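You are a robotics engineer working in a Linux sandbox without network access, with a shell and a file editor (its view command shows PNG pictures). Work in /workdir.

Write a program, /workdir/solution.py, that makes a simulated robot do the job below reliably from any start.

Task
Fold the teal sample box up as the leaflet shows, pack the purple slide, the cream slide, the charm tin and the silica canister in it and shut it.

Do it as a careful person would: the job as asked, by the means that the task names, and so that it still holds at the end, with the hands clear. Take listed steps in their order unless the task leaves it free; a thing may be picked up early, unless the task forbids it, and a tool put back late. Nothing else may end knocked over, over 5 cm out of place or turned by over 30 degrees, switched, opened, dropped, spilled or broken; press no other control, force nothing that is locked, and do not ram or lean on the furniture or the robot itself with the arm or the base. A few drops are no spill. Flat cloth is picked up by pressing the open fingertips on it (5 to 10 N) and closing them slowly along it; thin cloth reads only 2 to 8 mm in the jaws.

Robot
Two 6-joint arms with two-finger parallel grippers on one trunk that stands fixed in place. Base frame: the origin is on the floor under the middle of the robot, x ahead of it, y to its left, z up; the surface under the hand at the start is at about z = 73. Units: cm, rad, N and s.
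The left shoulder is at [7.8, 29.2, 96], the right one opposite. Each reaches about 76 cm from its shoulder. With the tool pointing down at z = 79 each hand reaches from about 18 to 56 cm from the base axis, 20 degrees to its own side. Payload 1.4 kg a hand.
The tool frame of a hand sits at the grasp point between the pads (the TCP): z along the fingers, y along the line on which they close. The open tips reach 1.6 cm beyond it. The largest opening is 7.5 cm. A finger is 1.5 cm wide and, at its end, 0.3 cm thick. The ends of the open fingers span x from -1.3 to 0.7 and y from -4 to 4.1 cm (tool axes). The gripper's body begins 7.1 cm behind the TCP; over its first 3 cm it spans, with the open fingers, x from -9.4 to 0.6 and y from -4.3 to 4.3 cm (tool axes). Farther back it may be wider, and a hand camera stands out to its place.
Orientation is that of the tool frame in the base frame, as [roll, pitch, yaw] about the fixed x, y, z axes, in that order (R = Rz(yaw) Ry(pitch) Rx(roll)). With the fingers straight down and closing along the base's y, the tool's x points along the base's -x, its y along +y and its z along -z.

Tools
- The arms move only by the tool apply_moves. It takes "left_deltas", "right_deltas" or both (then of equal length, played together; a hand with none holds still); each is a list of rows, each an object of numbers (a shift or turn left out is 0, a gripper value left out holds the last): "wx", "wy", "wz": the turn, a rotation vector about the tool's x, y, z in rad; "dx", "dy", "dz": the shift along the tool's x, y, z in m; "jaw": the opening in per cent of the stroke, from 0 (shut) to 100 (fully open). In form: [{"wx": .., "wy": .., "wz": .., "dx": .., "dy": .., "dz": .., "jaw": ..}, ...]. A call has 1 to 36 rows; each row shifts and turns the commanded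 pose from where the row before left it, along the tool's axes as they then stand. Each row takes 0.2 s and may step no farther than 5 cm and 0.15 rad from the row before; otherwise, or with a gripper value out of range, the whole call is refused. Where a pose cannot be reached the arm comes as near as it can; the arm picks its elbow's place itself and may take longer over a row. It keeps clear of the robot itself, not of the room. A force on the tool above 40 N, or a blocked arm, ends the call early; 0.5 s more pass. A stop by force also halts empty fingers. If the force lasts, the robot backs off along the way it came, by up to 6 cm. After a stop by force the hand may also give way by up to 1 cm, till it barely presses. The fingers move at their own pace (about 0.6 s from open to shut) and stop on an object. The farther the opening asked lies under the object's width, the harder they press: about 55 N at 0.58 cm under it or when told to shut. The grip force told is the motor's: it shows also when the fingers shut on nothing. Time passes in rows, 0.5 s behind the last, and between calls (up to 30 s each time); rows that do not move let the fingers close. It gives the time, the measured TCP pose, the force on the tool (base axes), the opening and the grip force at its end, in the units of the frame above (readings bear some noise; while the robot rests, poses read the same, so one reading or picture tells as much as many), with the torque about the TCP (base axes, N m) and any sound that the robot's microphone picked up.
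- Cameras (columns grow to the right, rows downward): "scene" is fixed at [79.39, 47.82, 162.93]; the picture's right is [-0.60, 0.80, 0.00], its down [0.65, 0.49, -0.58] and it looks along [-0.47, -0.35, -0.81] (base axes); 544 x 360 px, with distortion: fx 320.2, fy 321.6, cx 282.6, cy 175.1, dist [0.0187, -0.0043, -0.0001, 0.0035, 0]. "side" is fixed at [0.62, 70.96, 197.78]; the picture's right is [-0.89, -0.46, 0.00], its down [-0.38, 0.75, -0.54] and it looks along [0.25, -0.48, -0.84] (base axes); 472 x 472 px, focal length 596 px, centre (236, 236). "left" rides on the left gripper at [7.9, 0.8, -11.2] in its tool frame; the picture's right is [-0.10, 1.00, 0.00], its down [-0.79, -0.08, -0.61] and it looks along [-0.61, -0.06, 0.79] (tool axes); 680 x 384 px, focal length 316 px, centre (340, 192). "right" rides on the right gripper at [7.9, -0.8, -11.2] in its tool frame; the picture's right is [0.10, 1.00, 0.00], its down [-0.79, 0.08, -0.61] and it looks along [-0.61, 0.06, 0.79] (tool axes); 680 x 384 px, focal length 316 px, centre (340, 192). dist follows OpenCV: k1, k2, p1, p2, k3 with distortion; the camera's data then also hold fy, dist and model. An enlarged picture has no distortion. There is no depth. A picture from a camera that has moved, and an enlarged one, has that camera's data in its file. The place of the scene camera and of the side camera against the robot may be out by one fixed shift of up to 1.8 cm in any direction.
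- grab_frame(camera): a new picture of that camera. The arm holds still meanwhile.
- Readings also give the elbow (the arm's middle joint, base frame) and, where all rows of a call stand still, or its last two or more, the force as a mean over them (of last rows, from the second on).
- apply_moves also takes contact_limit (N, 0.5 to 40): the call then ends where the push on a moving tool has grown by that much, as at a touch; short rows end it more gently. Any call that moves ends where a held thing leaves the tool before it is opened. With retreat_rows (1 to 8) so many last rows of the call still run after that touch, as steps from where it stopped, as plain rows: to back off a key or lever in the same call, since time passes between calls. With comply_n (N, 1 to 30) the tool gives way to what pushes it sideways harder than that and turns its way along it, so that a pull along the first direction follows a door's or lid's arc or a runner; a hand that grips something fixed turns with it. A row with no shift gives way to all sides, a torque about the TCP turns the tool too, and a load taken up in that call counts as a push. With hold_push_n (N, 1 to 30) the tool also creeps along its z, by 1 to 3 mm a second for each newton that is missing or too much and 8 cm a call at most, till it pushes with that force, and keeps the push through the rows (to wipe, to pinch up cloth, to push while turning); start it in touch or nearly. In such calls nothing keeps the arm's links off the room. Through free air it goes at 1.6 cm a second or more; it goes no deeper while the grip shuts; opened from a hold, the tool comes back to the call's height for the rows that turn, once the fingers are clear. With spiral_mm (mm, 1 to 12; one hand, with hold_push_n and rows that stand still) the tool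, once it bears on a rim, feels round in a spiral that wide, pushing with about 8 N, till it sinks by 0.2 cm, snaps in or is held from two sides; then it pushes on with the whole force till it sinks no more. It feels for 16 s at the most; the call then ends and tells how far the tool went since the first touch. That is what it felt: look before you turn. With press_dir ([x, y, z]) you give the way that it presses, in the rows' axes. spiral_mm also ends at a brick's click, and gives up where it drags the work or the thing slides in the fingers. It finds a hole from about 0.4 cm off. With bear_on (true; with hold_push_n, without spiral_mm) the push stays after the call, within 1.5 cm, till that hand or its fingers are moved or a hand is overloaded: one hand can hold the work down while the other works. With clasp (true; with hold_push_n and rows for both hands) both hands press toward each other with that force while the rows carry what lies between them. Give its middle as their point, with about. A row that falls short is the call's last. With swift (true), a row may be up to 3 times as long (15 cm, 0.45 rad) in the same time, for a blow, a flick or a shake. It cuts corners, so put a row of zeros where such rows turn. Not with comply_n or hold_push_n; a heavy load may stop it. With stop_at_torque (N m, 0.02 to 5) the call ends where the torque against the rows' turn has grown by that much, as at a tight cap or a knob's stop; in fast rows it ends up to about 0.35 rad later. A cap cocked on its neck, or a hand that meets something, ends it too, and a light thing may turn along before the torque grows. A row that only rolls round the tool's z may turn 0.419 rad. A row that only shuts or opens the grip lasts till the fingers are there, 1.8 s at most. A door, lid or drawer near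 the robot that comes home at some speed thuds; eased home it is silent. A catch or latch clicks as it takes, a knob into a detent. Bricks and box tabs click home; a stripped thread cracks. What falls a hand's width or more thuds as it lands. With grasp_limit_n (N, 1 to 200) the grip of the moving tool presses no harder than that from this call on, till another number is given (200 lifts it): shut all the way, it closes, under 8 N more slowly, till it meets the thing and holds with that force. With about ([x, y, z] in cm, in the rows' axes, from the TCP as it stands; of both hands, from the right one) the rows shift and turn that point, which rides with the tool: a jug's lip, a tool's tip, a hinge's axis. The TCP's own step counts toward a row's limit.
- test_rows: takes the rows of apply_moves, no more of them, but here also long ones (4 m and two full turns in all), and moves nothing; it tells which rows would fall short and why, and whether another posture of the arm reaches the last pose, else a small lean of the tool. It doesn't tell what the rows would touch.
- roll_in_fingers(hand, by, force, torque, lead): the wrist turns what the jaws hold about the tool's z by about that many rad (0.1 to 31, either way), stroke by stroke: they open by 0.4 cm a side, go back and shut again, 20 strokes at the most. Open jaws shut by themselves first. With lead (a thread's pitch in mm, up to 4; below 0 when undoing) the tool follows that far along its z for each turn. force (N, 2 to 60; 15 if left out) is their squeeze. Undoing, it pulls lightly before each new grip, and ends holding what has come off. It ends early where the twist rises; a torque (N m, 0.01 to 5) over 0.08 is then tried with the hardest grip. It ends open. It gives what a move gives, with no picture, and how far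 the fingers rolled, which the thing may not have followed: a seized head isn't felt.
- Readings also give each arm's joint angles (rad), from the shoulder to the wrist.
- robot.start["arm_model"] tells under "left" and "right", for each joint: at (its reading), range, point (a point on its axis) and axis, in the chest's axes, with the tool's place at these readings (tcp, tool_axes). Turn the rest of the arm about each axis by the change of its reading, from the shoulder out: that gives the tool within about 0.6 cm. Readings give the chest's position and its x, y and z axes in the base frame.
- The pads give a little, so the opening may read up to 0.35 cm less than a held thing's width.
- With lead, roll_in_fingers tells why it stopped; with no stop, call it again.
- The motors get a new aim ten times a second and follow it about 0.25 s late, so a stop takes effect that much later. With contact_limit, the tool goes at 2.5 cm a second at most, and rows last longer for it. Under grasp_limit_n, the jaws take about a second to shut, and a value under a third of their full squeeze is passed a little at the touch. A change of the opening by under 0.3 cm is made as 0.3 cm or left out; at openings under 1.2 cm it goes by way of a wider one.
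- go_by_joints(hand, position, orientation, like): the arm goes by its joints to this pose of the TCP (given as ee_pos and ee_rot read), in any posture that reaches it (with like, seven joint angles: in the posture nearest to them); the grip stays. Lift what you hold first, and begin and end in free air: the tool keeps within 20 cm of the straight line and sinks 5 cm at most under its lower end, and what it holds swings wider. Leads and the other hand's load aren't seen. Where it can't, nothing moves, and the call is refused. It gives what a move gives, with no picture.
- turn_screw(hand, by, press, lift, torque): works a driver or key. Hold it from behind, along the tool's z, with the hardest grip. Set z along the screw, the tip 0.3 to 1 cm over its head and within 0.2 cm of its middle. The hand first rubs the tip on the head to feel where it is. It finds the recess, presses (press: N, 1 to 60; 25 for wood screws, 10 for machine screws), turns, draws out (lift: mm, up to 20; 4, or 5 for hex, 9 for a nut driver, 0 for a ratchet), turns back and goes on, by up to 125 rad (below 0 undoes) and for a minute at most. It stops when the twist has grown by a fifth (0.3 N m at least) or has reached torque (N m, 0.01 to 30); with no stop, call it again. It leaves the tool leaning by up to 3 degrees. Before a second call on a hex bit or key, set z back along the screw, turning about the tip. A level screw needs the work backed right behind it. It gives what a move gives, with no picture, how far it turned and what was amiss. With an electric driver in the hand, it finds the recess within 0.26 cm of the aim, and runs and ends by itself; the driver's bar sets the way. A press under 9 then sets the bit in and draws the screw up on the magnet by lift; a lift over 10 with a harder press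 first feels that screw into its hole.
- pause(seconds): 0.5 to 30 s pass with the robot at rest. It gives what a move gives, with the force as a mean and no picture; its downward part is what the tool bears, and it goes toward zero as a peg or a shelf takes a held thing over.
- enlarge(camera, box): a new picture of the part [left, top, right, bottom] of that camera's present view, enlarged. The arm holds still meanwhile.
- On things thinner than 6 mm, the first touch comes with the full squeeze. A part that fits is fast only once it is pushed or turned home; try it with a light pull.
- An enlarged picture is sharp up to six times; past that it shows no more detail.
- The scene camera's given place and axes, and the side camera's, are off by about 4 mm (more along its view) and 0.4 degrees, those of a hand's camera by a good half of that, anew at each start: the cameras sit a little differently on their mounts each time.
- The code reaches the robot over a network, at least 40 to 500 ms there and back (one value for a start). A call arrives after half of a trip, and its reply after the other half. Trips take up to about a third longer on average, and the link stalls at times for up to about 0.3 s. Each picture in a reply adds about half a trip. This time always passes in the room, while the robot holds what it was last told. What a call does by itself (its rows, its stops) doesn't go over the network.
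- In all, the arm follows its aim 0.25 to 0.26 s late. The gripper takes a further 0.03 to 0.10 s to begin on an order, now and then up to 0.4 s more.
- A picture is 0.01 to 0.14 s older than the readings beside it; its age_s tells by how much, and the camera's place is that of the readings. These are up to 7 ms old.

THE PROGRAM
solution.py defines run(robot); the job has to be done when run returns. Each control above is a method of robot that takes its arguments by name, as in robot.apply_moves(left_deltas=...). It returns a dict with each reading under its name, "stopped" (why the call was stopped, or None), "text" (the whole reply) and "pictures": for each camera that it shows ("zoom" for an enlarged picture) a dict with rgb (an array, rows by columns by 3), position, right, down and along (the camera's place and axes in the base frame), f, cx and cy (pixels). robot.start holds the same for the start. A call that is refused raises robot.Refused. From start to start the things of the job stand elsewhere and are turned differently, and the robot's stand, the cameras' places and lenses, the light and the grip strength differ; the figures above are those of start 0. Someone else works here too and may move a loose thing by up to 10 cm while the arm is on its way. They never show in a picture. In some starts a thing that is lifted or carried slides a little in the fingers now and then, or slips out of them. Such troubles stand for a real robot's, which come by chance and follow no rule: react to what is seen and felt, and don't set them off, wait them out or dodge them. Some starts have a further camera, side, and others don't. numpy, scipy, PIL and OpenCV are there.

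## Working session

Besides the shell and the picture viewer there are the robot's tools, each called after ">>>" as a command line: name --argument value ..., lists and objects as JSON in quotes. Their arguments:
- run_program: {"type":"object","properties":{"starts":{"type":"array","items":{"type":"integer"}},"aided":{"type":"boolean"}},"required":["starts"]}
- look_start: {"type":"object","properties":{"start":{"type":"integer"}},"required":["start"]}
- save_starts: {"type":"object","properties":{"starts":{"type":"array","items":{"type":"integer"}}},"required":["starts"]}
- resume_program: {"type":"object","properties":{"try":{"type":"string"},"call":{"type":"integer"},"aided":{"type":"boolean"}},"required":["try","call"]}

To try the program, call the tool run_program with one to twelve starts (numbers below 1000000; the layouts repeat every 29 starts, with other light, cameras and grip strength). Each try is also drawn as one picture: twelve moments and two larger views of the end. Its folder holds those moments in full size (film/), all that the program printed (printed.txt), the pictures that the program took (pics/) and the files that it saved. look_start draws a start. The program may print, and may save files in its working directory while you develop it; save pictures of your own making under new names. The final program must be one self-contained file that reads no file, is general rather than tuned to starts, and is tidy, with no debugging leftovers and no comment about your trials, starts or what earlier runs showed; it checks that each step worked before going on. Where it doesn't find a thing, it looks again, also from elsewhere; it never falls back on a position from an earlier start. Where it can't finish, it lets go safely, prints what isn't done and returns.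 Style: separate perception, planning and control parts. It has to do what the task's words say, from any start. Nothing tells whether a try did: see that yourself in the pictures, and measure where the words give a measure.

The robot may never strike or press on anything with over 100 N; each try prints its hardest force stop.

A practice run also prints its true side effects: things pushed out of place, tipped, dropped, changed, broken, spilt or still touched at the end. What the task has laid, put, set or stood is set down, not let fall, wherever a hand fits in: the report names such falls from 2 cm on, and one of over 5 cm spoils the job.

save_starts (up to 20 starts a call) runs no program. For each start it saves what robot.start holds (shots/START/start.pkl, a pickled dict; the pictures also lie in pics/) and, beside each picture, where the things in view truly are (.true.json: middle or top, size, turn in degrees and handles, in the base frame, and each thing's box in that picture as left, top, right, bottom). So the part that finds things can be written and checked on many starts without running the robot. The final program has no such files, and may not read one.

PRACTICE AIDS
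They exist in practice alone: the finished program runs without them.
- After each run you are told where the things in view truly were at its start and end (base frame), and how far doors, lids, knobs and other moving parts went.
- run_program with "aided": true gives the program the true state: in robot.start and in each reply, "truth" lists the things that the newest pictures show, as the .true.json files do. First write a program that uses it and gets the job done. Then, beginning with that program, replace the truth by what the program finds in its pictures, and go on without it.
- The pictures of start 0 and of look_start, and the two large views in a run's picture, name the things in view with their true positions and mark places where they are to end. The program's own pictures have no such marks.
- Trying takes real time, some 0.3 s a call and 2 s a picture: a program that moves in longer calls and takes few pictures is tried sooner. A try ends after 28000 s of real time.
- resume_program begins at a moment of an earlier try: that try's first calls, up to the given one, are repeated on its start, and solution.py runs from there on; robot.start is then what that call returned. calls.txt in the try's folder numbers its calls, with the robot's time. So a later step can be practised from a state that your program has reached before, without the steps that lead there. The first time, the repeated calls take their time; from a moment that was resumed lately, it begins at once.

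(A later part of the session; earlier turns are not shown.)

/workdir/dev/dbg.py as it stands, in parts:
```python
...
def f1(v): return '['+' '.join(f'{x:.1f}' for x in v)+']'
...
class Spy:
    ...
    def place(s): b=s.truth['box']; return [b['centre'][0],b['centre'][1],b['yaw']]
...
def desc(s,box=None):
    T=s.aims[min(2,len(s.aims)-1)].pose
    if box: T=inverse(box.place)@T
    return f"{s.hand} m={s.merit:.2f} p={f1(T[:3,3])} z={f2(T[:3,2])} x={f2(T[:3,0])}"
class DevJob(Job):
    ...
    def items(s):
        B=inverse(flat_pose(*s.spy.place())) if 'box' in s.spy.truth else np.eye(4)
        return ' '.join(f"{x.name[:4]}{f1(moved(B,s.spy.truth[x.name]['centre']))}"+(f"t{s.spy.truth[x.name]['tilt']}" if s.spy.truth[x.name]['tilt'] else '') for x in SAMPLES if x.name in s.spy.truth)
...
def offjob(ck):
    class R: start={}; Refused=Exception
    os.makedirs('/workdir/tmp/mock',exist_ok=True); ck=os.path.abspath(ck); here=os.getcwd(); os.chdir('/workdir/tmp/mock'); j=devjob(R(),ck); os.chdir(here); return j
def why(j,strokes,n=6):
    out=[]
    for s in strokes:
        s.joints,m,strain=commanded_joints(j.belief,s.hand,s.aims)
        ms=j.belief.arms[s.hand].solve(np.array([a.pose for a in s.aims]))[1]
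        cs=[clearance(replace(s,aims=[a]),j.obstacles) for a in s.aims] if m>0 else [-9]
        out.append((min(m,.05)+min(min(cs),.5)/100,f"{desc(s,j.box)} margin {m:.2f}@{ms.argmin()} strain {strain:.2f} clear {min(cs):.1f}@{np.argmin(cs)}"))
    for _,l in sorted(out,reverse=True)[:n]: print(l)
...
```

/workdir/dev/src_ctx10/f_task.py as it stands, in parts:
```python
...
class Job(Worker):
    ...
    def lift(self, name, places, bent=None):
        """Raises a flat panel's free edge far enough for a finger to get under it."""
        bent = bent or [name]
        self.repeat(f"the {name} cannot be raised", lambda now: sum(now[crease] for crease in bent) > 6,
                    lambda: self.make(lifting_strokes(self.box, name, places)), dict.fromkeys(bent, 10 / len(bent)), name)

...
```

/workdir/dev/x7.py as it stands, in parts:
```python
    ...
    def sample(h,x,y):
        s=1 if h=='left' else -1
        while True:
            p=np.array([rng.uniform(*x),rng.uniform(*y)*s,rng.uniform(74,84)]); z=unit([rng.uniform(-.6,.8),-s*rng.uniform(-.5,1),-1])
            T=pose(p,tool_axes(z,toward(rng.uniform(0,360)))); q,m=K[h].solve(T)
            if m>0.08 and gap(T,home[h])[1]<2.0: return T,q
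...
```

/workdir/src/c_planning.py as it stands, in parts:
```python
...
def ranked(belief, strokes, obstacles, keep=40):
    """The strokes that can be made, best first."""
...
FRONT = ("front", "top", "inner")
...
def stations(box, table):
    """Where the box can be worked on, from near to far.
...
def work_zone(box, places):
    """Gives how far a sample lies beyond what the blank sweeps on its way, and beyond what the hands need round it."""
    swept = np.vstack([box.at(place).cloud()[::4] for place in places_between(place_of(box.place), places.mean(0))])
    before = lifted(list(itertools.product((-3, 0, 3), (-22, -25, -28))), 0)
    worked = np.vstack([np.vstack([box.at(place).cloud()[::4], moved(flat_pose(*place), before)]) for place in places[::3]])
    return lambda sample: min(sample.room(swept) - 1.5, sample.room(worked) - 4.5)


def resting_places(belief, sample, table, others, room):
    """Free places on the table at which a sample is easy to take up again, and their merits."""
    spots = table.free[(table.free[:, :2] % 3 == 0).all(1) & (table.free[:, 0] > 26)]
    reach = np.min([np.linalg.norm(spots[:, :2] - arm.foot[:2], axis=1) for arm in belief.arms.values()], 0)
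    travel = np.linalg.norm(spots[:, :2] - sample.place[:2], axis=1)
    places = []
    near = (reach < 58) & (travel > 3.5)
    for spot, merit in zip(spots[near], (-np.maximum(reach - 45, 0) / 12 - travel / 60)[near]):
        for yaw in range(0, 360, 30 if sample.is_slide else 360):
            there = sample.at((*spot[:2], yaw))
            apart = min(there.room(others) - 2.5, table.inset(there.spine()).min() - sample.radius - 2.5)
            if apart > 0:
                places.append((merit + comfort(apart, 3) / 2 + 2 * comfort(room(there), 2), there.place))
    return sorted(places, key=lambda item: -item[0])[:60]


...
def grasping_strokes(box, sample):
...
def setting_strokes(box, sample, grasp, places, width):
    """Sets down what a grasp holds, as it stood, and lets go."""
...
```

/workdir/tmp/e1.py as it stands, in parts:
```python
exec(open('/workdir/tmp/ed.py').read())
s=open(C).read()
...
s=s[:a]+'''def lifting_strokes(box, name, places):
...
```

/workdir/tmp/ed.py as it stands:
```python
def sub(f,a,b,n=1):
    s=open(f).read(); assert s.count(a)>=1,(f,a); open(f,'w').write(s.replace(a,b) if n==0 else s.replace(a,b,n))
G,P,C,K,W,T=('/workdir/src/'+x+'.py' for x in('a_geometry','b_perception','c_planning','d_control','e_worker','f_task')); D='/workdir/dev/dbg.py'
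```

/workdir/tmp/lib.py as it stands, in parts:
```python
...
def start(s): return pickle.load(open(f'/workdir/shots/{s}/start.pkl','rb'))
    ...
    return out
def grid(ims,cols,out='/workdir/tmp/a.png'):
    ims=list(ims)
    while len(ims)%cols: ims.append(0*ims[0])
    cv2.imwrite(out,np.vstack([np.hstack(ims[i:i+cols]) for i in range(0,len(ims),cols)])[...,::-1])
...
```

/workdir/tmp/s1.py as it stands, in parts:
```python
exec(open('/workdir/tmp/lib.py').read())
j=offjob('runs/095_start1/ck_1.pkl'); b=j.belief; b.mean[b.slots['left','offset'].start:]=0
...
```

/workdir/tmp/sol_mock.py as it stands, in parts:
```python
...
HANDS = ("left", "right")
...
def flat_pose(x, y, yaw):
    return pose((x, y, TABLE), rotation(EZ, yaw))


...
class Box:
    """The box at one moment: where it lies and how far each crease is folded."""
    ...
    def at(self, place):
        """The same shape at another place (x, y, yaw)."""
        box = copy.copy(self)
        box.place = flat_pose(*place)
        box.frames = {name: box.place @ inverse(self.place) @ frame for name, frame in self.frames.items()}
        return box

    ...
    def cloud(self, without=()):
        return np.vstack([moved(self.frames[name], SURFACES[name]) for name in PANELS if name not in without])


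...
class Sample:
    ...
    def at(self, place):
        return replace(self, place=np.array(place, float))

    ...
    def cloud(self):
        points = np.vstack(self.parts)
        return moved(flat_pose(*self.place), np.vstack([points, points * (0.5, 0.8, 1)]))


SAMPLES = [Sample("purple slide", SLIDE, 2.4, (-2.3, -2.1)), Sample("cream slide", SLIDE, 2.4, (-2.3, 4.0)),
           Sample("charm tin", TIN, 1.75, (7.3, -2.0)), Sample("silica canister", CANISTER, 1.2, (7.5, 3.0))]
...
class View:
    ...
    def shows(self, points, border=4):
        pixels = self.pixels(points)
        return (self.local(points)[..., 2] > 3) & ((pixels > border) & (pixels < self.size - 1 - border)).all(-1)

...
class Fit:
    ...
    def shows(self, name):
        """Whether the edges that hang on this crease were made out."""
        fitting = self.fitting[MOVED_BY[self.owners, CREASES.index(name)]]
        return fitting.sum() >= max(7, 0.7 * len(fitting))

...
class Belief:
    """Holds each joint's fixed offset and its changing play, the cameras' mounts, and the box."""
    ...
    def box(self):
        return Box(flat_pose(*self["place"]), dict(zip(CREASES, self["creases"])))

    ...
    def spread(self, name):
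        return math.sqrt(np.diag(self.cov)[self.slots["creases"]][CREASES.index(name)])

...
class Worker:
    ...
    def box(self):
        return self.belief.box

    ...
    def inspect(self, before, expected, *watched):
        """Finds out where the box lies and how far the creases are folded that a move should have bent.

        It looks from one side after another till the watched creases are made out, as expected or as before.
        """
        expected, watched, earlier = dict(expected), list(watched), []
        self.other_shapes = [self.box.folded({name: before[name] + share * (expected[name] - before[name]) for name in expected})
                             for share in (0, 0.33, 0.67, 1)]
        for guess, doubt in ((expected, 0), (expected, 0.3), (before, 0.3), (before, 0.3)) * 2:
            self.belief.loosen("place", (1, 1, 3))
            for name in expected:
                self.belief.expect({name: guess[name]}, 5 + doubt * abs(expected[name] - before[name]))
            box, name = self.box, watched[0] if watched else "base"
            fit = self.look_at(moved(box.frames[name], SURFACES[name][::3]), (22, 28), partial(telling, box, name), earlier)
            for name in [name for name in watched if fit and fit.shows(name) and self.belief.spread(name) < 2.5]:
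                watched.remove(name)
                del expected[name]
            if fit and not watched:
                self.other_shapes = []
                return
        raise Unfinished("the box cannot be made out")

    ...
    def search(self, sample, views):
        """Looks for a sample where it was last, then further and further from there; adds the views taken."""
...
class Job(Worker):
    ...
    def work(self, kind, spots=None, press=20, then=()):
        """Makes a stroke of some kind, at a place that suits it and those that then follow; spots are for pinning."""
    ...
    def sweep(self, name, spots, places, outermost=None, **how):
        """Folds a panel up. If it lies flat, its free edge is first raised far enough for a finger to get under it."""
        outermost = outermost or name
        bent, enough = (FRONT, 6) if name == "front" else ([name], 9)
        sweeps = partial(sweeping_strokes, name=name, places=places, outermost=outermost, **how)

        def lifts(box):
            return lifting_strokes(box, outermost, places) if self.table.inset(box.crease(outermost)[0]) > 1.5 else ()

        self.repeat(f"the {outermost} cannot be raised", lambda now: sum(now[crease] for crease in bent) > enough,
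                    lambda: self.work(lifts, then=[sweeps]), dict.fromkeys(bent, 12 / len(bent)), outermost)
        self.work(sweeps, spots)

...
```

>>> run_program --starts '[0,1,3,7]' --aided true

```text
start 0: the program ran to its end; ended at 87 s after 40 calls; force stops 0; side effects: none; picture: runs/098_start0/film.png
truly, at the start (base frame, cm): teal sample box middle [37.0, 2.1, 73.1], turned 170.0 degrees; purple slide middle [32.5, 32.4, 75.2], turned -51.0 degrees; teal sample box inside top [37.0, 1.9, 73.3], turned 170.0 degrees; cream slide middle [54.7, 38.5, 75.2], turned -23.0 degrees; charm tin middle [28.6, -46.8, 74.1], turned -79.0 degrees; silica canister middle [32.4, -40.9, 74.5], turned -26.0 degrees; teal sample box front wall middle [38.8, 12.6, 73.1], turned to -0.0 degrees (shut 90.0, open 0.0); teal sample box lid middle [33.5, -18.3, 73.1], turned to -0.0 degrees (shut 90.0, open 0.0); teal sample box wall top middle [39.3, 15.8, 73.1], turned to -0.0 degrees (shut 90.0, open 0.0); teal sample box inner wall middle [39.9, 19.0, 73.1], turned to -0.0 degrees (shut 90.0, open 0.0); teal sample box lid flap middle [31.9, -27.8, 73.1], turned to -0.0 degrees (shut 90.0, open 0.0); teal sample box back wall middle [35.2, -8.4, 73.1], turned to -0.0 degrees (shut 90.0, open 0.0); teal sample box left lid wing middle [45.7, -20.8, 73.1], turned to 0.0 degrees (shut 90.0, open 0.0); teal sample box right front ear middle [25.3, 14.5, 73.1], turned to -0.0 degrees (shut 90.0, open 0.0); teal sample box right lid wing middle [21.2, -16.6, 73.1], turned to 0.0 degrees (shut 90.0, open 0.0); teal sample box left front ear middle [52.1, 9.9, 73.1], turned to -0.0 degrees (shut 90.0, open 0.0)
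truly, at the end (base frame, cm): teal sample box middle [37.0, 2.1, 73.1], turned 170.0 degrees; purple slide middle [32.5, 32.4, 75.2], turned -51.0 degrees; teal sample box inside top [37.0, 1.9, 73.3], turned 170.0 degrees; cream slide middle [54.7, 38.5, 75.2], turned -23.0 degrees; charm tin middle [28.6, -46.8, 74.1], turned -79.0 degrees; silica canister middle [32.4, -40.9, 74.5], turned -26.0 degrees; teal sample box lid flap middle [31.9, -27.8, 73.1], turned to -0.0 degrees (shut 90.0, open 0.0); teal sample box lid middle [33.5, -18.3, 73.1], turned to -0.0 degrees (shut 90.0, open 0.0); teal sample box inner wall middle [39.9, 19.0, 73.1], turned to -0.0 degrees (shut 90.0, open 0.0); teal sample box right lid wing middle [21.2, -16.6, 73.1], turned to 0.0 degrees (shut 90.0, open 0.0); teal sample box left lid wing middle [45.7, -20.8, 73.1], turned to 0.0 degrees (shut 90.0, open 0.0); teal sample box right front ear middle [25.3, 14.5, 73.1], turned to -0.0 degrees (shut 90.0, open 0.0); teal sample box wall top middle [39.3, 15.8, 73.1], turned to -0.0 degrees (shut 90.0, open 0.0); gift tray middle [40.0, 60.0, 74.1], turned -90.0 degrees; teal sample box front wall middle [38.8, 12.6, 73.1], turned to -0.0 degrees (shut 90.0, open 0.0); folded teal t-shirt middle [46.3, 59.9, 74.4], turned -91.0 degrees
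truly, parts that move: teal sample box front wall turns from 90 (shut) to 0 (open) degrees: -0 at the start, -0 to -0 on the way, -0 at the end; teal sample box lid turns from 90 (shut) to 0 (open) degrees: -0 at the start, -0 to -0 on the way, -0 at the end; teal sample box wall top turns from 90 (shut) to 0 (open) degrees: -0 at the start, -0 to -0 on the way, -0 at the end; teal sample box inner wall turns from 90 (shut) to 0 (open) degrees: -0 at the start, -0 to -0 on the way, -0 at the end; teal sample box lid flap turns from 90 (shut) to 0 (open) degrees: -0 at the start, -0 to -0 on the way, -0 at the end; teal sample box back wall turns from 90 (shut) to 0 (open) degrees: -0 at the start, -0 to -0 on the way, -0 at the end; teal sample box left lid wing turns from 90 (shut) to 0 (open) degrees: 0 at the start, 0 to 0 on the way, 0 at the end; teal sample box right front ear turns from 90 (shut) to 0 (open) degrees: -0 at the start, -0 to -0 on the way, -0 at the end
0 c29 [16.9 -60.8 -1.0]
FAIL making room 35 a hand cannot get there purp>table (no way) [37.0 2.1 170.0]

start 1: the program ran to its end; ended at 1238 s after 442 calls; force stops 0; side effects: none; picture: runs/098_start1/film.png
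truly, at the start (base frame, cm): teal sample box middle [41.2, 4.8, 73.1], turned 161.0 degrees; purple slide middle [39.0, 35.6, 75.2], turned -84.0 degrees; teal sample box inside top [41.1, 4.6, 73.3], turned 161.0 degrees; cream slide middle [63.1, 36.7, 75.2], turned -53.0 degrees; charm tin middle [31.9, -32.4, 74.1], turned 32.0 degrees; silica canister middle [56.2, -42.4, 74.5], turned -149.0 degrees; teal sample box lid middle [34.3, -14.8, 73.1], turned to -0.0 degrees (shut 90.0, open 0.0); teal sample box right lid wing middle [22.5, -11.0, 73.1], turned to 0.0 degrees (shut 90.0, open 0.0); teal sample box right front ear middle [31.7, 18.9, 73.1], turned to -0.0 degrees (shut 90.0, open 0.0); teal sample box back wall middle [37.7, -5.3, 73.1], turned to -0.0 degrees (shut 90.0, open 0.0); teal sample box right side middle [28.3, 9.3, 73.1], turned to 0.0 degrees (shut 90.0, open 0.0); teal sample box lid flap middle [31.1, -23.9, 73.1], turned to -0.0 degrees (shut 90.0, open 0.0); teal sample box right back ear middle [24.9, -0.4, 73.1], turned to 0.0 degrees (shut 90.0, open 0.0); teal sample box front wall middle [44.7, 14.8, 73.1], turned to -0.0 degrees (shut 90.0, open 0.0); teal sample box left lid wing middle [45.9, -19.3, 73.1], turned to 0.0 degrees (shut 90.0, open 0.0); teal sample box wall top middle [45.8, 17.9, 73.1], turned to -0.0 degrees (shut 90.0, open 0.0)
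truly, at the end (base frame, cm): teal sample box middle [42.5, 5.5, 73.2], turned 177.0 degrees; purple slide middle [39.6, 43.6, 75.2], turned -92.0 degrees; teal sample box inside top [42.5, 5.3, 73.3], turned 177.0 degrees; cream slide middle [63.1, 36.7, 75.2], turned -53.0 degrees; charm tin middle [32.1, -37.4, 74.1], turned 32.0 degrees; silica canister middle [56.2, -42.4, 74.5], turned -149.0 degrees; teal sample box inner wall middle [43.5, 22.5, 73.9], turned to 6.3 degrees (shut 90.0, open 0.0); teal sample box lid flap middle [40.8, -24.8, 73.2], turned to 0.1 degrees (shut 90.0, open 0.0); teal sample box right front ear middle [35.2, 13.0, 76.1], turned to 95.0 degrees (shut 90.0, open 0.0); teal sample box wall top middle [43.3, 19.4, 73.2], turned to 6.4 degrees (shut 90.0, open 0.0); teal sample box front wall middle [43.1, 16.1, 73.2], turned to -0.2 degrees (shut 90.0, open 0.0); teal sample box right lid wing middle [28.9, -14.9, 73.2], turned to 0.1 degrees (shut 90.0, open 0.0); teal sample box lid middle [41.4, -15.2, 73.1], turned to 0.0 degrees (shut 90.0, open 0.0); teal sample box left front ear middle [50.7, 12.4, 76.1], turned to 90.2 degrees (shut 90.0, open 0.0); teal sample box right side middle [31.9, 6.1, 76.1], turned to 90.3 degrees (shut 90.0, open 0.0); gift tray middle [45.0, 65.0, 74.1], turned -90.0 degrees
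truly, parts that move: teal sample box lid turns from 90 (shut) to 0 (open) degrees: -0 at the start, -0.1 to -0 on the way, 0 at the end; teal sample box right lid wing turns from 90 (shut) to 0 (open) degrees: 0 at the start, 0 to 0.2 on the way, 0.1 at the end; teal sample box right front ear turns from 90 (shut) to 0 (open) degrees: -0 at the start, -31.7 to 172 on the way, 95 at the end; teal sample box back wall turns from 90 (shut) to 0 (open) degrees: -0 at the start, -1.4 to 4.6 on the way, 0.1 at the end; teal sample box right side turns from 90 (shut) to 0 (open) degrees: 0 at the start, 0 to 146.2 on the way, 90.3 at the end; teal sample box lid flap turns from 90 (shut) to 0 (open) degrees: -0 at the start, -0 to 0.2 on the way, 0.1 at the end; teal sample box right back ear turns from 90 (shut) to 0 (open) degrees: 0 at the start, -32.1 to 172 on the way, 94.3 at the end; teal sample box front wall turns from 90 (shut) to 0 (open) degrees: -0 at the start, -0.4 to 3 on the way, -0.2 at the end
0 c29 [24.9 -55.0 2.5]
1 c64 purp>table char>table
2 c240 boxx2 s-=11x3 s-=89x2 box s+=12 s+=88x2
3 c405 fe+=96 be+=94 fe-=90x3 be-=93 s+=90
FAIL the front wall 437 the box cannot be made out inner=6 front=-1 [42.5 5.5 177.0] top=6 inner=6 s+=90 s-=89 fe+=95 fe-=90 be+=94 be-=94

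start 3: the program ran to its end; ended at 931 s after 321 calls; force stops 0; side effects: none; picture: runs/098_start3/film.png
truly, at the start (base frame, cm): teal sample box middle [34.2, -10.7, 73.1], turned 26.0 degrees; purple slide middle [32.2, 28.2, 75.2], turned 69.0 degrees; teal sample box inside top [34.1, -10.6, 73.3], turned 26.0 degrees; cream slide middle [51.5, 25.4, 75.2], turned -46.0 degrees; charm tin middle [25.0, -33.8, 74.1], turned 148.0 degrees; silica canister middle [42.8, -41.1, 74.5], turned 19.0 degrees; teal sample box front wall middle [38.8, -20.3, 73.1], turned to -0.0 degrees (shut 90.0, open 0.0); teal sample box wall top middle [40.2, -23.3, 73.1], turned to -0.0 degrees (shut 90.0, open 0.0); teal sample box inner wall middle [41.6, -26.2, 73.1], turned to -0.0 degrees (shut 90.0, open 0.0); teal sample box left front ear middle [26.4, -25.9, 73.1], turned to -0.0 degrees (shut 90.0, open 0.0); teal sample box lid middle [25.2, 7.9, 73.1], turned to -0.0 degrees (shut 90.0, open 0.0); teal sample box left side middle [21.9, -16.6, 73.1], turned to 0.0 degrees (shut 90.0, open 0.0); teal sample box back wall middle [29.6, -1.2, 73.1], turned to -0.0 degrees (shut 90.0, open 0.0); teal sample box lid flap middle [21.0, 16.6, 73.1], turned to 0.0 degrees (shut 90.0, open 0.0); teal sample box right lid wing middle [36.3, 13.6, 73.1], turned to 0.0 degrees (shut 90.0, open 0.0); teal sample box right front ear middle [50.9, -14.1, 73.1], turned to -0.0 degrees (shut 90.0, open 0.0)
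truly, at the end (base frame, cm): teal sample box middle [41.4, -6.6, 73.2], turned 0.0 degrees; purple slide middle [31.8, 36.2, 75.2], turned 91.0 degrees; teal sample box inside top [41.4, -6.5, 73.3], turned 0.0 degrees; cream slide middle [49.5, 36.6, 75.2], turned -120.0 degrees; charm tin middle [25.0, -33.8, 74.1], turned 148.0 degrees; silica canister middle [42.8, -41.1, 74.5], turned 19.0 degrees; teal sample box inner wall middle [41.6, -23.7, 73.9], turned to 4.8 degrees (shut 90.0, open 0.0); teal sample box lid flap middle [41.2, 23.7, 73.2], turned to 0.1 degrees (shut 90.0, open 0.0); teal sample box left front ear middle [33.6, -13.7, 76.3], turned to 95.4 degrees (shut 90.0, open 0.0); teal sample box wall top middle [41.6, -20.6, 73.2], turned to 7.8 degrees (shut 90.0, open 0.0); teal sample box left lid wing middle [28.8, 14.3, 73.2], turned to 0.2 degrees (shut 90.0, open 0.0); teal sample box front wall middle [41.5, -17.3, 73.2], turned to -0.2 degrees (shut 90.0, open 0.0); gift tray middle [40.0, 60.0, 74.1], turned -90.0 degrees; teal sample box lid middle [41.3, 14.1, 73.1], turned to -0.0 degrees (shut 90.0, open 0.0); teal sample box left side middle [30.6, -6.7, 76.1], turned to 86.4 degrees (shut 90.0, open 0.0); teal sample box right front ear middle [49.2, -13.6, 76.1], turned to 95.2 degrees (shut 90.0, open 0.0)
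truly, parts that move: teal sample box front wall turns from 90 (shut) to 0 (open) degrees: -0 at the start, -0.2 to 0.9 on the way, -0.2 at the end; teal sample box wall top turns from 90 (shut) to 0 (open) degrees: -0 at the start, -0.1 to 27.5 on the way, 7.8 at the end; teal sample box inner wall turns from 90 (shut) to 0 (open) degrees: -0 at the start, -0 to 21.7 on the way, 4.8 at the end; teal sample box left front ear turns from 90 (shut) to 0 (open) degrees: -0 at the start, -12.4 to 172 on the way, 95.4 at the end; teal sample box lid turns from 90 (shut) to 0 (open) degrees: -0 at the start, -0.1 to -0 on the way, -0 at the end; teal sample box left side turns from 90 (shut) to 0 (open) degrees: 0 at the start, 0 to 134.8 on the way, 86.4 at the end; teal sample box back wall turns from 90 (shut) to 0 (open) degrees: -0 at the start, -1.4 to 2.6 on the way, 0.1 at the end; teal sample box lid flap turns from 90 (shut) to 0 (open) degrees: 0 at the start, 0 to 0.1 on the way, 0.1 at the end
0 c29 [19.0 -60.7 -0.5]
1 c63 purp>table crea>table
2 c197 boxx2 !stopped in row 11 (right hand): the arm was blocked (hand on s+=16x2 s+=90 boxx2 s-=12 s-=85
3 c283 fe-=96 be-=96 fe+=95 be+=90
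FAIL the front wall 315 the box cannot be made out inner=6 front=1 [41.4 -6.6 0.0] top=8 inner=5 s+=90 s-=86 fe+=95 fe-=95 be+=90 be-=95

start 7: the program ran to its end; ended at 902 s after 312 calls; force stops 1, the hardest at 40 N; side effects: none; picture: runs/098_start7/film.png
truly, at the start (base frame, cm): teal sample box middle [51.7, 7.7, 73.1], turned 160.0 degrees; purple slide middle [67.1, 48.0, 75.2], turned -82.0 degrees; teal sample box inside top [51.6, 7.5, 73.3], turned 160.0 degrees; cream slide middle [45.1, 38.8, 75.2], turned 104.0 degrees; charm tin middle [67.9, -30.0, 74.1], turned -22.0 degrees; silica canister middle [55.0, -36.5, 74.5], turned -144.0 degrees; teal sample box lid flap middle [41.5, -20.9, 73.1], turned to -0.0 degrees (shut 90.0, open 0.0); teal sample box right front ear middle [42.3, 21.9, 73.1], turned to -0.0 degrees (shut 90.0, open 0.0); teal sample box lid middle [44.7, -11.9, 73.1], turned to 0.0 degrees (shut 90.0, open 0.0); teal sample box left lid wing middle [56.4, -16.4, 73.1], turned to 0.0 degrees (shut 90.0, open 0.0)
truly, at the end (base frame, cm): teal sample box middle [41.7, 5.8, 73.2], turned 179.0 degrees; purple slide middle [67.1, 48.0, 75.2], turned -82.0 degrees; teal sample box inside top [41.7, 5.6, 73.3], turned 179.0 degrees; cream slide middle [46.8, 44.2, 75.2], turned 88.0 degrees; charm tin middle [67.9, -30.0, 74.1], turned -22.0 degrees; silica canister middle [55.0, -36.5, 74.5], turned -144.0 degrees; teal sample box inner wall middle [42.0, 22.9, 73.8], turned to 5.5 degrees (shut 90.0, open 0.0); teal sample box lid flap middle [41.2, -24.6, 73.2], turned to 0.1 degrees (shut 90.0, open 0.0); teal sample box wall top middle [41.9, 19.7, 73.2], turned to 6.8 degrees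 (shut 90.0, open 0.0); teal sample box right front ear middle [33.9, 13.0, 76.3], turned to 94.1 degrees (shut 90.0, open 0.0); teal sample box front wall middle [41.9, 16.4, 73.2], turned to -0.8 degrees (shut 90.0, open 0.0); teal sample box right lid wing middle [28.9, -15.1, 73.2], turned to 0.1 degrees (shut 90.0, open 0.0); teal sample box lid middle [41.4, -14.9, 73.1], turned to 0.1 degrees (shut 90.0, open 0.0); teal sample box left front ear middle [49.6, 13.0, 76.3], turned to 90.1 degrees (shut 90.0, open 0.0); teal sample box right side middle [30.9, 6.0, 76.1], turned to 86.6 degrees (shut 90.0, open 0.0); teal sample box left lid wing middle [53.8, -15.5, 73.2], turned to 0.2 degrees (shut 90.0, open 0.0)
truly, parts that move: teal sample box lid flap turns from 90 (shut) to 0 (open) degrees: -0 at the start, -0 to 0.1 on the way, 0.1 at the end; teal sample box right front ear turns from 90 (shut) to 0 (open) degrees: -0 at the start, -27.2 to 172 on the way, 94.1 at the end; teal sample box lid turns from 90 (shut) to 0 (open) degrees: 0 at the start, -0.1 to 0.2 on the way, 0.1 at the end; teal sample box left lid wing turns from 90 (shut) to 0 (open) degrees: 0 at the start, 0 to 0.2 on the way, 0.2 at the end; teal sample box right lid wing turns from 90 (shut) to 0 (open) degrees: 0 at the start, 0 to 0.2 on the way, 0.1 at the end; teal sample box right side turns from 90 (shut) to 0 (open) degrees: 0 at the start, 0 to 145.9 on the way, 86.6 at the end; teal sample box right back ear turns from 90 (shut) to 0 (open) degrees: 0 at the start, -27.4 to 172 on the way, 93.8 at the end; teal sample box back wall turns from 90 (shut) to 0 (open) degrees: -0 at the start, -1.5 to 3 on the way, 0.1 at the end
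0 c29 [32.8 -45.4 1.0]
1 c46 crea>table
2 c171 boxx2 !stopped in row 2 (left hand): the force on the tool passed i s-=15x3 s-=88 box s+=11 s+=85
3 c271 fe+=95 be+=93 box fe-=90 be-=89
FAIL the front wall 307 the box cannot be made out inner=5 front=0 [41.7 5.8 179.0] front=-1 top=7 inner=6 s+=87 s-=88 fe+=94 fe-=90 be+=94 be-=88
```

```bash
cd /workdir && python3 dev/lifts.py 098; python3 dev/ev.py 98_3 283 316 front top inner | tr '|' '\n' | cut -c1-150; python3 dev/ev.py 98_0 29 40 | cut -c1-200;  python3 dev/ev.py 98_7 46 125 s- | tr '|' '\n' | cut -c1-170
```

```text
283 CK 3 
 283 STEP the front wall 
 283 TRY the front wall does not rise ('front', 'side+', 'side-') 1 
 283 TRY the inner cannot be raised ('inner',) 1 
 284 BEGIN right m=-0.39 p=[-1.6 -16.9 1.8] z=[0.26 0.02 -0.97] x=[-0.97 0.01 -0.26] 
 285 r [41.5 -6.5 1.0] 0 0 0 
 287 r  0 1 0 
 288 r [41.5 -6.7 1.0] 0 8 8 
 289 r  0 28 22 
 290 r [41.4 -6.6 0.0] 0 8 5
29 SIGHT purple slide [32.8 31.9 -51.6] [32.5 32.4 75.2 -51.0 0.0]
29 SIGHT cream slide [55.1 37.9 337.3] [54.7 38.5 75.2 -23.0 0.0]
29 SIGHT charm tin [27.3 -46.8 0.0] [28.6 -46.8 74.1 -79.0 0.0]
29 SIGHT silica canister [31.4 -41.0 0.0] [32.4 -40.9 74.5 -26.0 0.0]
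29 CK 0
29 STEP making room
32 SIGHT purple slide [32.8 31.9 -50.1] [32.5 32.4 75.2 -51.0 0.0]
35 SIGHT purple slide [32.8 31.9 -50.1] [32.5 32.4 75.2 -51.0 0.0]
35 CARRY purple slide [32.8 31.9 -50.1] False
46 SIGHT cream slide [44.8 44.9 450.0] [46.8 44.2 75.2 88.0 0.0] 
 46 CK 1 
 46 STEP the side walls 
 46 TRY the side- wall does not stand ('side-',) 1 
 46 TRY the side- cannot be raised ('side-',) 1 
 46 TRY the box cannot be slid () 1 
 46 DRAG [50.2 8.7 161.5] [37.9 7.0 180.0] 
 47 l [51.7 7.7 160.0] 0 
 48 BEGIN left m=0.00 p=[-0.0 -17.0 1.9] z=[-0.06 0.16 -0.98] x=[0.31 -0.93 -0.17] 
 50 BEGIN right m=0.00 p=[0.9 22.3 2.0] z=[0.16 0.06 -0.98] x=[0.93 0.31 0.17] 
 53 l [42.0 6.6 171.0] 0 
 54 l [40.9 6.5 172.0] 0 
 58 TRY the box cannot be slid () 2 
 58 DRAG [39.3 7.3 173.4] [37.9 7.0 180.0] 
 60 BEGIN left m=0.00 p=[0.9 -16.9 2.0] z=[0.17 0.02 -0.98] x=[0.98 0.11 0.17] 
 62 BEGIN right m=0.00 p=[0.9 22.1 2.0] z=[0.17 0.02 -0.98] x=[0.98 0.11 0.17] 
 65 l [40.0 6.5 176.0] 0 
 71 BEGIN left m=-0.07 p=[-13.5 -4.6 1.7] z=[0.03 0.26 -0.97] x=[0.01 -0.97 -0.26] 
 75 stopped in row 2 (left hand): the force on the tool passed its limit at 40 N (the readings are from after the stop); the commanded pose is now the mea  
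 75 l [39.9 6.5 176.0] 0 
 75 STOPPED stopped in row 2 (left hand): the force on the tool passed its limit at 40 N (the readings are from after the stop); the commanded pose is now the measured  
 79 l [39.5 6.4 177.0] 0 
 84 TRY the side- cannot be raised ('side-',) 2 
 85 BEGIN left m=-0.00 p=[-13.5 -5.7 1.7] z=[0.03 0.00 -1.00] x=[0.00 -1.00 -0.00] 
 89 l [39.5 6.5 177.0] 17 
 90 l [39.5 6.4 176.0] 8 
 91 l [39.4 6.5 177.0] 8 
 94 TRY the side- cannot be raised ('side-',) 3 
 95 BEGIN left m=-0.22 p=[-13.5 -3.3 1.7] z=[0.03 0.00 -1.00] x=[0.00 1.00 0.00] 
 99 l [39.5 6.5 177.0] 25 
 100 l [38.8 6.5 178.0] 36 
 101 l [38.4 6.4 179.0] 15 
 107 BEGIN right m=0.00 p=[0.3 11.5 1.8] z=[-0.25 -0.43 -0.87] x=[0.43 0.75 -0.50] 
 110 BEGIN left m=-0.97 p=[-12.5 -0.5 2.6] z=[0.15 0.50 -0.85] x=[0.09 -0.87 -0.49] 
 113 l [38.3 6.4 179.0] 57 P1.4 L0.74 
 114 l  75 P2.2 L0.37 
 115 l  87 P2.8 L0.39 
 116 l  103 P3.1 L0.36 
 117 l  123 P3.3 L0.12 
 118 l  135 P3.4 L0.38 
 119 l  136 P3.7 L0.36 
 120 l  149 
 121 l  87 
 123 r [38.3 6.5 179.0] 87Traceback (most recent call last):
  File "/workdir/dev/lifts.py", line 18, in <module>
    if seen and (' test ' in l or 'TRY' in l) and 'p=[' in head and abs(float(head.split('p=[')[1].split()[2])-1.8)<.15 and len(out)>3 and out[0][-5:]!='w0.0)': break
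                                                                        ~~~~~^^^^^^^^^^^^^^^^^^^^^^^^^^^^^^^^^
ValueError: could not convert string to float: '2.0]'
```

```bash
cd /workdir && cat > dev/lifts.py <<'EOF'
import sys,re,glob
for pat in sys.argv[1:]:
  for d in sorted(glob.glob(f'/workdir/runs/{pat}*')):
    L=open(d+'/log.txt').read().split('\n'); name=None
    for i,l in enumerate(L):
        m=re.search(r'TRY the (\S+) cannot be raised',l)
        if m: name=m.group(1)
        if name and 'BEGIN' in l and not L[i-2].count('DRAG') and re.search(r'p=\[\S+ \S+ 1\.[789]\]',l):
            head=l.split('BEGIN ')[1]; x,y=map(float,head.split('p=[')[1].split()[:2])
            k=next(k for k in range(i,len(L)) if 'LOOK' in L[k]); out=[]; hand=head[0]
            if 'BEGIN' in L[k+1] or 'BEGIN' in L[i-1]: continue
            key={'side+':'s+','side-':'s-','wing+':'w+','wing-':'w-'}.get(name,name)
            for k in range(k+1,k+12):
                l2=L[k]
                if ' test ' in l2 or 'TRY' in l2 or 'STOPPED' in l2: break
                if 'apply_moves' in l2:
                    g=lambda key:int((re.search(' '+re.escape(key)+r'=(-?\d+)',l2) or [0,0])[1])
                    a=g(key)+(g('front')+g('top') if key=='inner' else 0); part=L[k+1].split('|')[hand=='r']
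                    out.append(f"{a}{'!' if 'blocked' in l2 else '?' if 'left the tool' in l2 else '#' if 'force on' in l2 else ''}(w{part.split(' w')[1].strip()[:3]} {part.split()[3]})"); X=re.search(r'\] \[(\S+) ',l2)
            print(d[-11:].strip('/s').replace('_start','/'),l.split()[0],name,hand,'x'+X.group(1),re.sub(r' x=.*','',head.split('z=')[1]),*out[1:4]); name=None
EOF
python3 dev/lifts.py 098; awk '$1+0>=73 && $1+0<=75 {p=1} $1+0>75 {p=0} p' runs/098_start7/log.txt | sed -E "s/\['(left|right)_deltas'.*\] None \[\]//; s/ s\+=.*//" | cut -c1-190; grep -A1 "blocked" runs/098_start3/log.txt | cut -c1-250; grep LOOK runs/098_start3/log.txt | tail -9
```

```text
098/1 89 side- l x38.5 [0.03 0.00 -1.00] 16(w6.9 11d) 8(w3.8 14d) 8(w7.4 1d)
098/1 99 side- l x37.5 [0.03 0.26 -0.97] 24(w6.9 14d) 8(w1.8 16d) 8(w7.4 1d)
098/1 109 side- l x36.9 [0.03 0.00 -1.00] 24(w6.8 15d) 11(w3.4 17d) 11(w7.5 1d)
098/1 182 side+ r x41.9 [-0.03 0.00 -1.00] 14(w6.8 6d) 10(w2.7 3d) 10(w7.5 0d)
098/1 406 inner l x42.5 [-0.26 0.01 -0.97] 17(w6.7 11d) 50(w5.8 8d) 12(w7.1 1d)
098/3 87 side+ r x35.1 [-0.03 -0.00 -1.00] 17(w7.1 11d) 8(w2.1 14d) 8(w7.5 0d)
098/3 99 side+ r x34.9 [-0.03 0.26 -0.97] 25(w6.8 16d) 16!(w5.2 22d)
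098/3 161 side- r x41.1 [0.03 -0.00 -1.00] 15(w6.2 5d) 10(w3.8 5d) 10(w7.4 1d)
098/3 284 inner r x41.4 [0.26 0.02 -0.97] 16(w6.5 10d) 50(w5.9 9d) 13(w7.2 1d)
098/7 71 side- l x39.9 [0.03 0.26 -0.97] 0#(w7.1 5d)
098/7 85 side- l x39.4 [0.03 0.00 -1.00] 17(w7.0 11d) 8(w3.8 15d) 8(w7.5 1d)
098/7 95 side- l x38.4 [0.03 0.00 -1.00] 25(w6.7 16d) 36(w5.4 20d) 15(w7.4 1d)
098/7 141 side+ l x47.6 [-0.03 -0.00 -1.00] 15(w6.3 6d) 9(w4.2 4d) 9(w7.5 0d)
098/7 272 inner l x41.7 [-0.26 0.02 -0.97] 16(w6.7 10d) 49(w5.6 10d) 12(w7.2 1d)
73 LOOK left 0.90 n124 err[-1.6 0.6 0.8] 
74 apply_moves  [40.0 6.5 176.0] 
      l gap 9.7 10d F[3.4 -2.1 24.8] w7.48 | r gap 0.3 1d F[0.5 0.0 -0.3] w7.48
75 apply_moves ['left_deltas', 'grasp_limit_n'] stopped in row 2 (left hand): the force on the tool passed its limit at 40 N (the readings are from after the stop); the commanded pose is now
      l gap 11.1 5d F[0.4 -0.3 1.1] w7.17 | r gap 0.3 1d F[0.2 0.1 0.6] w7.48
75 ## STOPPED stopped in row 2 (left hand): the force on the tool passed its limit at 40 N (the readings are from after the stop); the commanded pose is now the measured one
104 apply_moves ['right_deltas', 'grasp_limit_n'] stopped in row 11 (right hand): the arm was blocked (hand on something outside); the commanded pose is now the measured one [] [34.9 -6.8 4.0] s+=16
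      l gap 0.4 0d F[1.0 0.4 0.4] w7.48 | r gap 12.7 22d F[1.9 1.1 15.7] w5.21
104 ## STOPPED stopped in row 11 (right hand): the arm was blocked (hand on something outside); the commanded pose is now the measured one
105 apply_moves ['left_deltas'] None [] [34.9 -6.8 4.0] s+=16
286 LOOK right 0.96 n67 err[0.6 -0.5 -1.1] 
293 LOOK right 0.97 n173 err[0.7 -0.5 -0.2] 
296 LOOK right 0.97 n280 err[0.8 -0.3 0.1] 
299 LOOK right 0.99 n69 err[1.0 -0.6 -0.2] 
302 LOOK right 1.00 n69 err[0.9 -0.7 -0.2] 
306 LOOK right 0.95 n141 err[0.7 -0.6 -0.1] 
309 LOOK right 1.00 n73 err[0.8 -0.7 0.0] 
312 LOOK right 1.00 n68 err[0.8 -0.6 0.0] 
315 LOOK right 0.97 n68 err[1.0 -0.6 -0.1] 
```

```bash
cd /workdir && python3 - <<'EOF'
exec(open('/workdir/tmp/ed.py').read())
sub(W,"fit.shows(name) and self.belief.spread(name) < 2.5]","fit.shows(name) and (self.belief.spread(name) < 2.5 or len(earlier) > 1)]")
sub(T,'bent, enough = (FRONT, 6) if name == "front" else ([name], 9)','bent = FRONT if name == "front" else [name]')
sub(T,'> enough,\n                    lambda: self.work(lifts','> 6.5,\n                    lambda: self.work(lifts')
sub(T,'dict.fromkeys(bent, 12 / len(bent))','dict.fromkeys(bent, 10 / len(bent))')
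EOF
cat > tmp/s2.py <<'EOF'
exec(open('/workdir/tmp/lib.py').read())
j=offjob('runs/098_start0/ck_0.pkl'); st=stations(j.box,j.table); print(st[:,0])
room=work_zone(j.box,st); s=j.samples.pop('purple slide'); print(room(s))
others=np.vstack([j.table.obstacles,j.box.cloud()]+[k.cloud() for k in j.samples.values()])
pl=resting_places(j.belief,s,j.table,others,room); print(len(pl),[(round(m,2),f1(p)) for m,p in pl[:5]],[(round(m,2),f1(p)) for m,p in pl[-3:]])
g=ranked(j.belief,grasping_strokes(j.box,s),j.obstacles,16); print(len(g),[desc(x) for x in g[:2]])
why(j,setting_strokes(j.box,s,g[0],pl,4),4)
o=j.table.obstacles; im=np.zeros((400,800,3),np.uint8)
def put(P,c):
    for p in P: cv2.circle(im,(int(400-5*p[1]),int(450-5*p[0])),1,c,-1)
put(j.table.free[::3],(60,60,60)); put(o,(0,0,255)); put(j.box.cloud(),(200,200,0)); put(s.cloud(),(255,0,255)); [put(k.cloud(),(255,255,255)) for k in j.samples.values()]; put([p for m,p in pl],(0,255,0))
cv2.imwrite('/workdir/tmp/a.png',im)
EOF
python3 tmp/s2.py
```

```text
[36. 37. 38. 39.]
-6.678083688064134
60 [(np.float64(-1.16), '[48.0 -36.0 120.0]'), (np.float64(-1.16), '[48.0 -36.0 300.0]'), (np.float64(-1.2), '[45.0 -39.0 120.0]'), (np.float64(-1.2), '[45.0 -39.0 150.0]'), (np.float64(-1.2), '[45.0 -39.0 300.0]')] [(np.float64(-1.29), '[42.0 -45.0 180.0]'), (np.float64(-1.29), '[42.0 -45.0 300.0]'), (np.float64(-1.29), '[42.0 -45.0 330.0]')]
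16 ['left m=0.00 p=[31.5 30.8 74.7] z=[0.00 0.00 -1.00] x=[-0.78 -0.62 0.00]', 'left m=-0.25 p=[31.4 30.8 74.7] z=[0.14 0.11 -0.98] x=[-0.77 -0.61 -0.17]']
left m=-1.29 p=[-16.1 40.1 1.7] z=[0.00 0.00 -1.00] x=[-0.19 0.98 0.00] margin -1.00@0 strain 1.00 clear -9.0@0
left m=-1.29 p=[-15.5 36.8 1.7] z=[0.00 0.00 -1.00] x=[0.19 -0.98 0.00] margin -1.00@0 strain 1.00 clear -9.0@0
left m=-1.29 p=[-15.2 43.8 1.7] z=[0.00 0.00 -1.00] x=[-0.76 -0.65 0.00] margin -1.00@0 strain 1.00 clear -9.0@0
left m=-1.29 p=[-14.5 43.3 1.7] z=[0.00 0.00 -1.00] x=[-0.33 -0.94 0.00] margin -1.00@0 strain 1.00 clear -9.0@0
```

View /workdir/tmp/a.png

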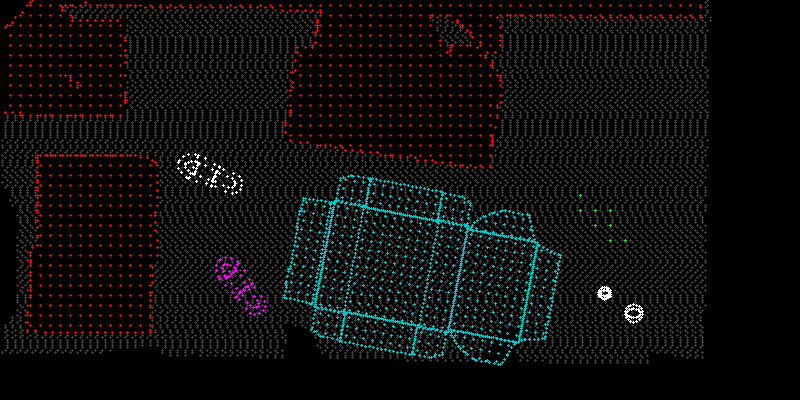

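```bash
cd /workdir && python3 - <<'EOF'
exec(open('/workdir/tmp/ed.py').read())
sub(C,"    reach = np.min([np.linalg.norm(spots[:, :2] - arm.foot[:2], axis=1) for arm in belief.arms.values()], 0)\n","    reach = np.linalg.norm(spots[:, :2] - belief.arms[HANDS[int(sample.place[1] < 0)]].foot[:2], axis=1)\n")
EOF
python3 tmp/s2.py | head -3 | cut -c1-300; cut -c1-60,150-330 tmp/mockall.txt | grep -i "fail\|no way"; cat > tmp/s3.py <<'EOF'
exec(open('/workdir/tmp/lib.py').read())
for n in map(int,sys.argv[1:]):
    st=start(n); b=Belief(st); T=true_things(n); box=Box(flat_pose(41,7,180))
    for x in SAMPLES:
        t=T[x.name] if x.name in T else [v for k,v in T.items() if x.name in k][0]; s=x.at([*t['centre'][:2],t['yaw']*x.is_slide])
        r=min(np.linalg.norm(s.place[:2]-a.foot[:2]) for a in b.arms.values())
        if r<58: continue
        g=ranked(b,grasping_strokes(box,s),np.zeros((0,3)),16)
        print(n,x.name,f1(s.place),f'r{r:.0f}',len(g),*[desc(k)[:70] for k in g[:1]])
EOF
python3 tmp/s3.py $(seq 0 28)
```

```text
[36. 37. 38. 39.]
-6.678083688064134
60 [(np.float64(-1.36), '[30.0 42.0 120.0]'), (np.float64(-1.36), '[30.0 42.0 300.0]'), (np.float64(-1.58), '[63.0 33.0 150.0]'), (np.float64(-1.58), '[63.0 33.0 330.0]'), (np.float64(-1.64), '[63.0 30.0 120.0]')] [(np.float64(-12.79), '[57.0 27.0 300.0]'), (np.float64(-12.99), '[27.0 36.0 30.0]'), 
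5: [22.3 -67.9 -1.0] purp>table crea>table box s+ s+ s- s- f the purple slide 500 the purple slide cannot be moved purp (no way) purp>table purp>table purp>table purp>table purp>table [44.2 -2.7 166.0]  mock 5 rows 5354 63s 
11: [31.3 -46.3 -1.5] char>table [-1.2] box s+ box s+ s- [-1ack purp FAIL packing the cream slide 476 a hand cannot get there crea (no way) crea>table (no way) [49.9 10.1 158.0]  mock 11 rows 5383 64s 
12: [5.0 -85.0 0.0] FAIL making room 25 a hand cannot get th
21: [24.5 -55.2 -0.5] FAIL making room 79 the cream slide ca4 -175.0]  mock 21 rows 631 12s 
25: [16.8 -47.0 -1.5] FAIL making room 62 the cream slide camock 25 rows 442 9s 
28: [29.0 -57.0 1.0] char>table box s+ s+ s- s- fe+ be+ fe-  slide 425 a hand cannot get there purp (no way) purp>table (no way) [49.2 5.8 162.0]  mock 28 rows 4721 62s 
7 purple slide [67.1 48.0 -82.0] r64 5 left m=-0.95 p=[65.1 47.7 74.5] z=[0.61 0.09 -0.79] x=[-0.78 -0.11 -0.
7 charm tin [67.9 -30.0 -0.0] r62 16 right m=-1.00 p=[67.1 -29.8 74.5] z=[0.59 -0.16 -0.79] x=[-0.76 0.20 -
8 cream slide [69.6 29.7 -18.0] r64 5 left m=-3.03 p=[67.8 31.7 76.2] z=[0.59 -0.19 -0.79] x=[-0.75 0.24 -0.
10 cream slide [69.4 48.5 176.0] r66 3 left m=-3.10 p=[66.9 47.4 76.2] z=[0.69 -0.05 -0.72] x=[-0.72 0.05 -0.
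11 cream slide [71.4 46.0 -132.0] r67 0
11 charm tin [66.8 -7.3 0.0] r65 14 right m=-1.21 p=[66.0 -7.5 74.5] z=[0.67 0.18 -0.72] x=[-0.69 -0.19 -0
11 silica canister [73.4 -11.3 -0.0] r70 0
17 cream slide [69.4 39.1 110.0] r64 4 left m=-1.16 p=[69.7 39.2 74.5] z=[0.65 0.24 -0.72] x=[-0.68 -0.25 -0.
19 cream slide [65.3 37.4 -34.0] r60 10 left m=-1.07 p=[64.2 35.7 74.5] z=[0.34 0.51 -0.79] x=[-0.44 -0.65 -0.
23 silica canister [68.3 -42.7 0.0] r64 16 right m=-1.09 p=[67.5 -42.5 74.5] z=[0.59 -0.16 -0.79] x=[-0.76 0.20 -
24 cream slide [74.6 25.9 168.0] r69 1 left m=-3.29 p=[72.0 25.1 76.1] z=[0.75 -0.16 -0.64] x=[-0.63 0.13 -0.
27 cream slide [67.1 30.6 -107.0] r61 7 left m=-0.92 p=[65.2 31.2 74.6] z=[0.48 -0.15 -0.87] x=[-0.83 0.25 -0.
28 purple slide [72.9 24.1 136.0] r67 0
28 cream slide [74.0 36.7 87.0] r68 2 left m=-2.16 p=[68.9 37.0 74.5] z=[0.69 -0.04 -0.72] x=[-0.72 0.04 -0.
```

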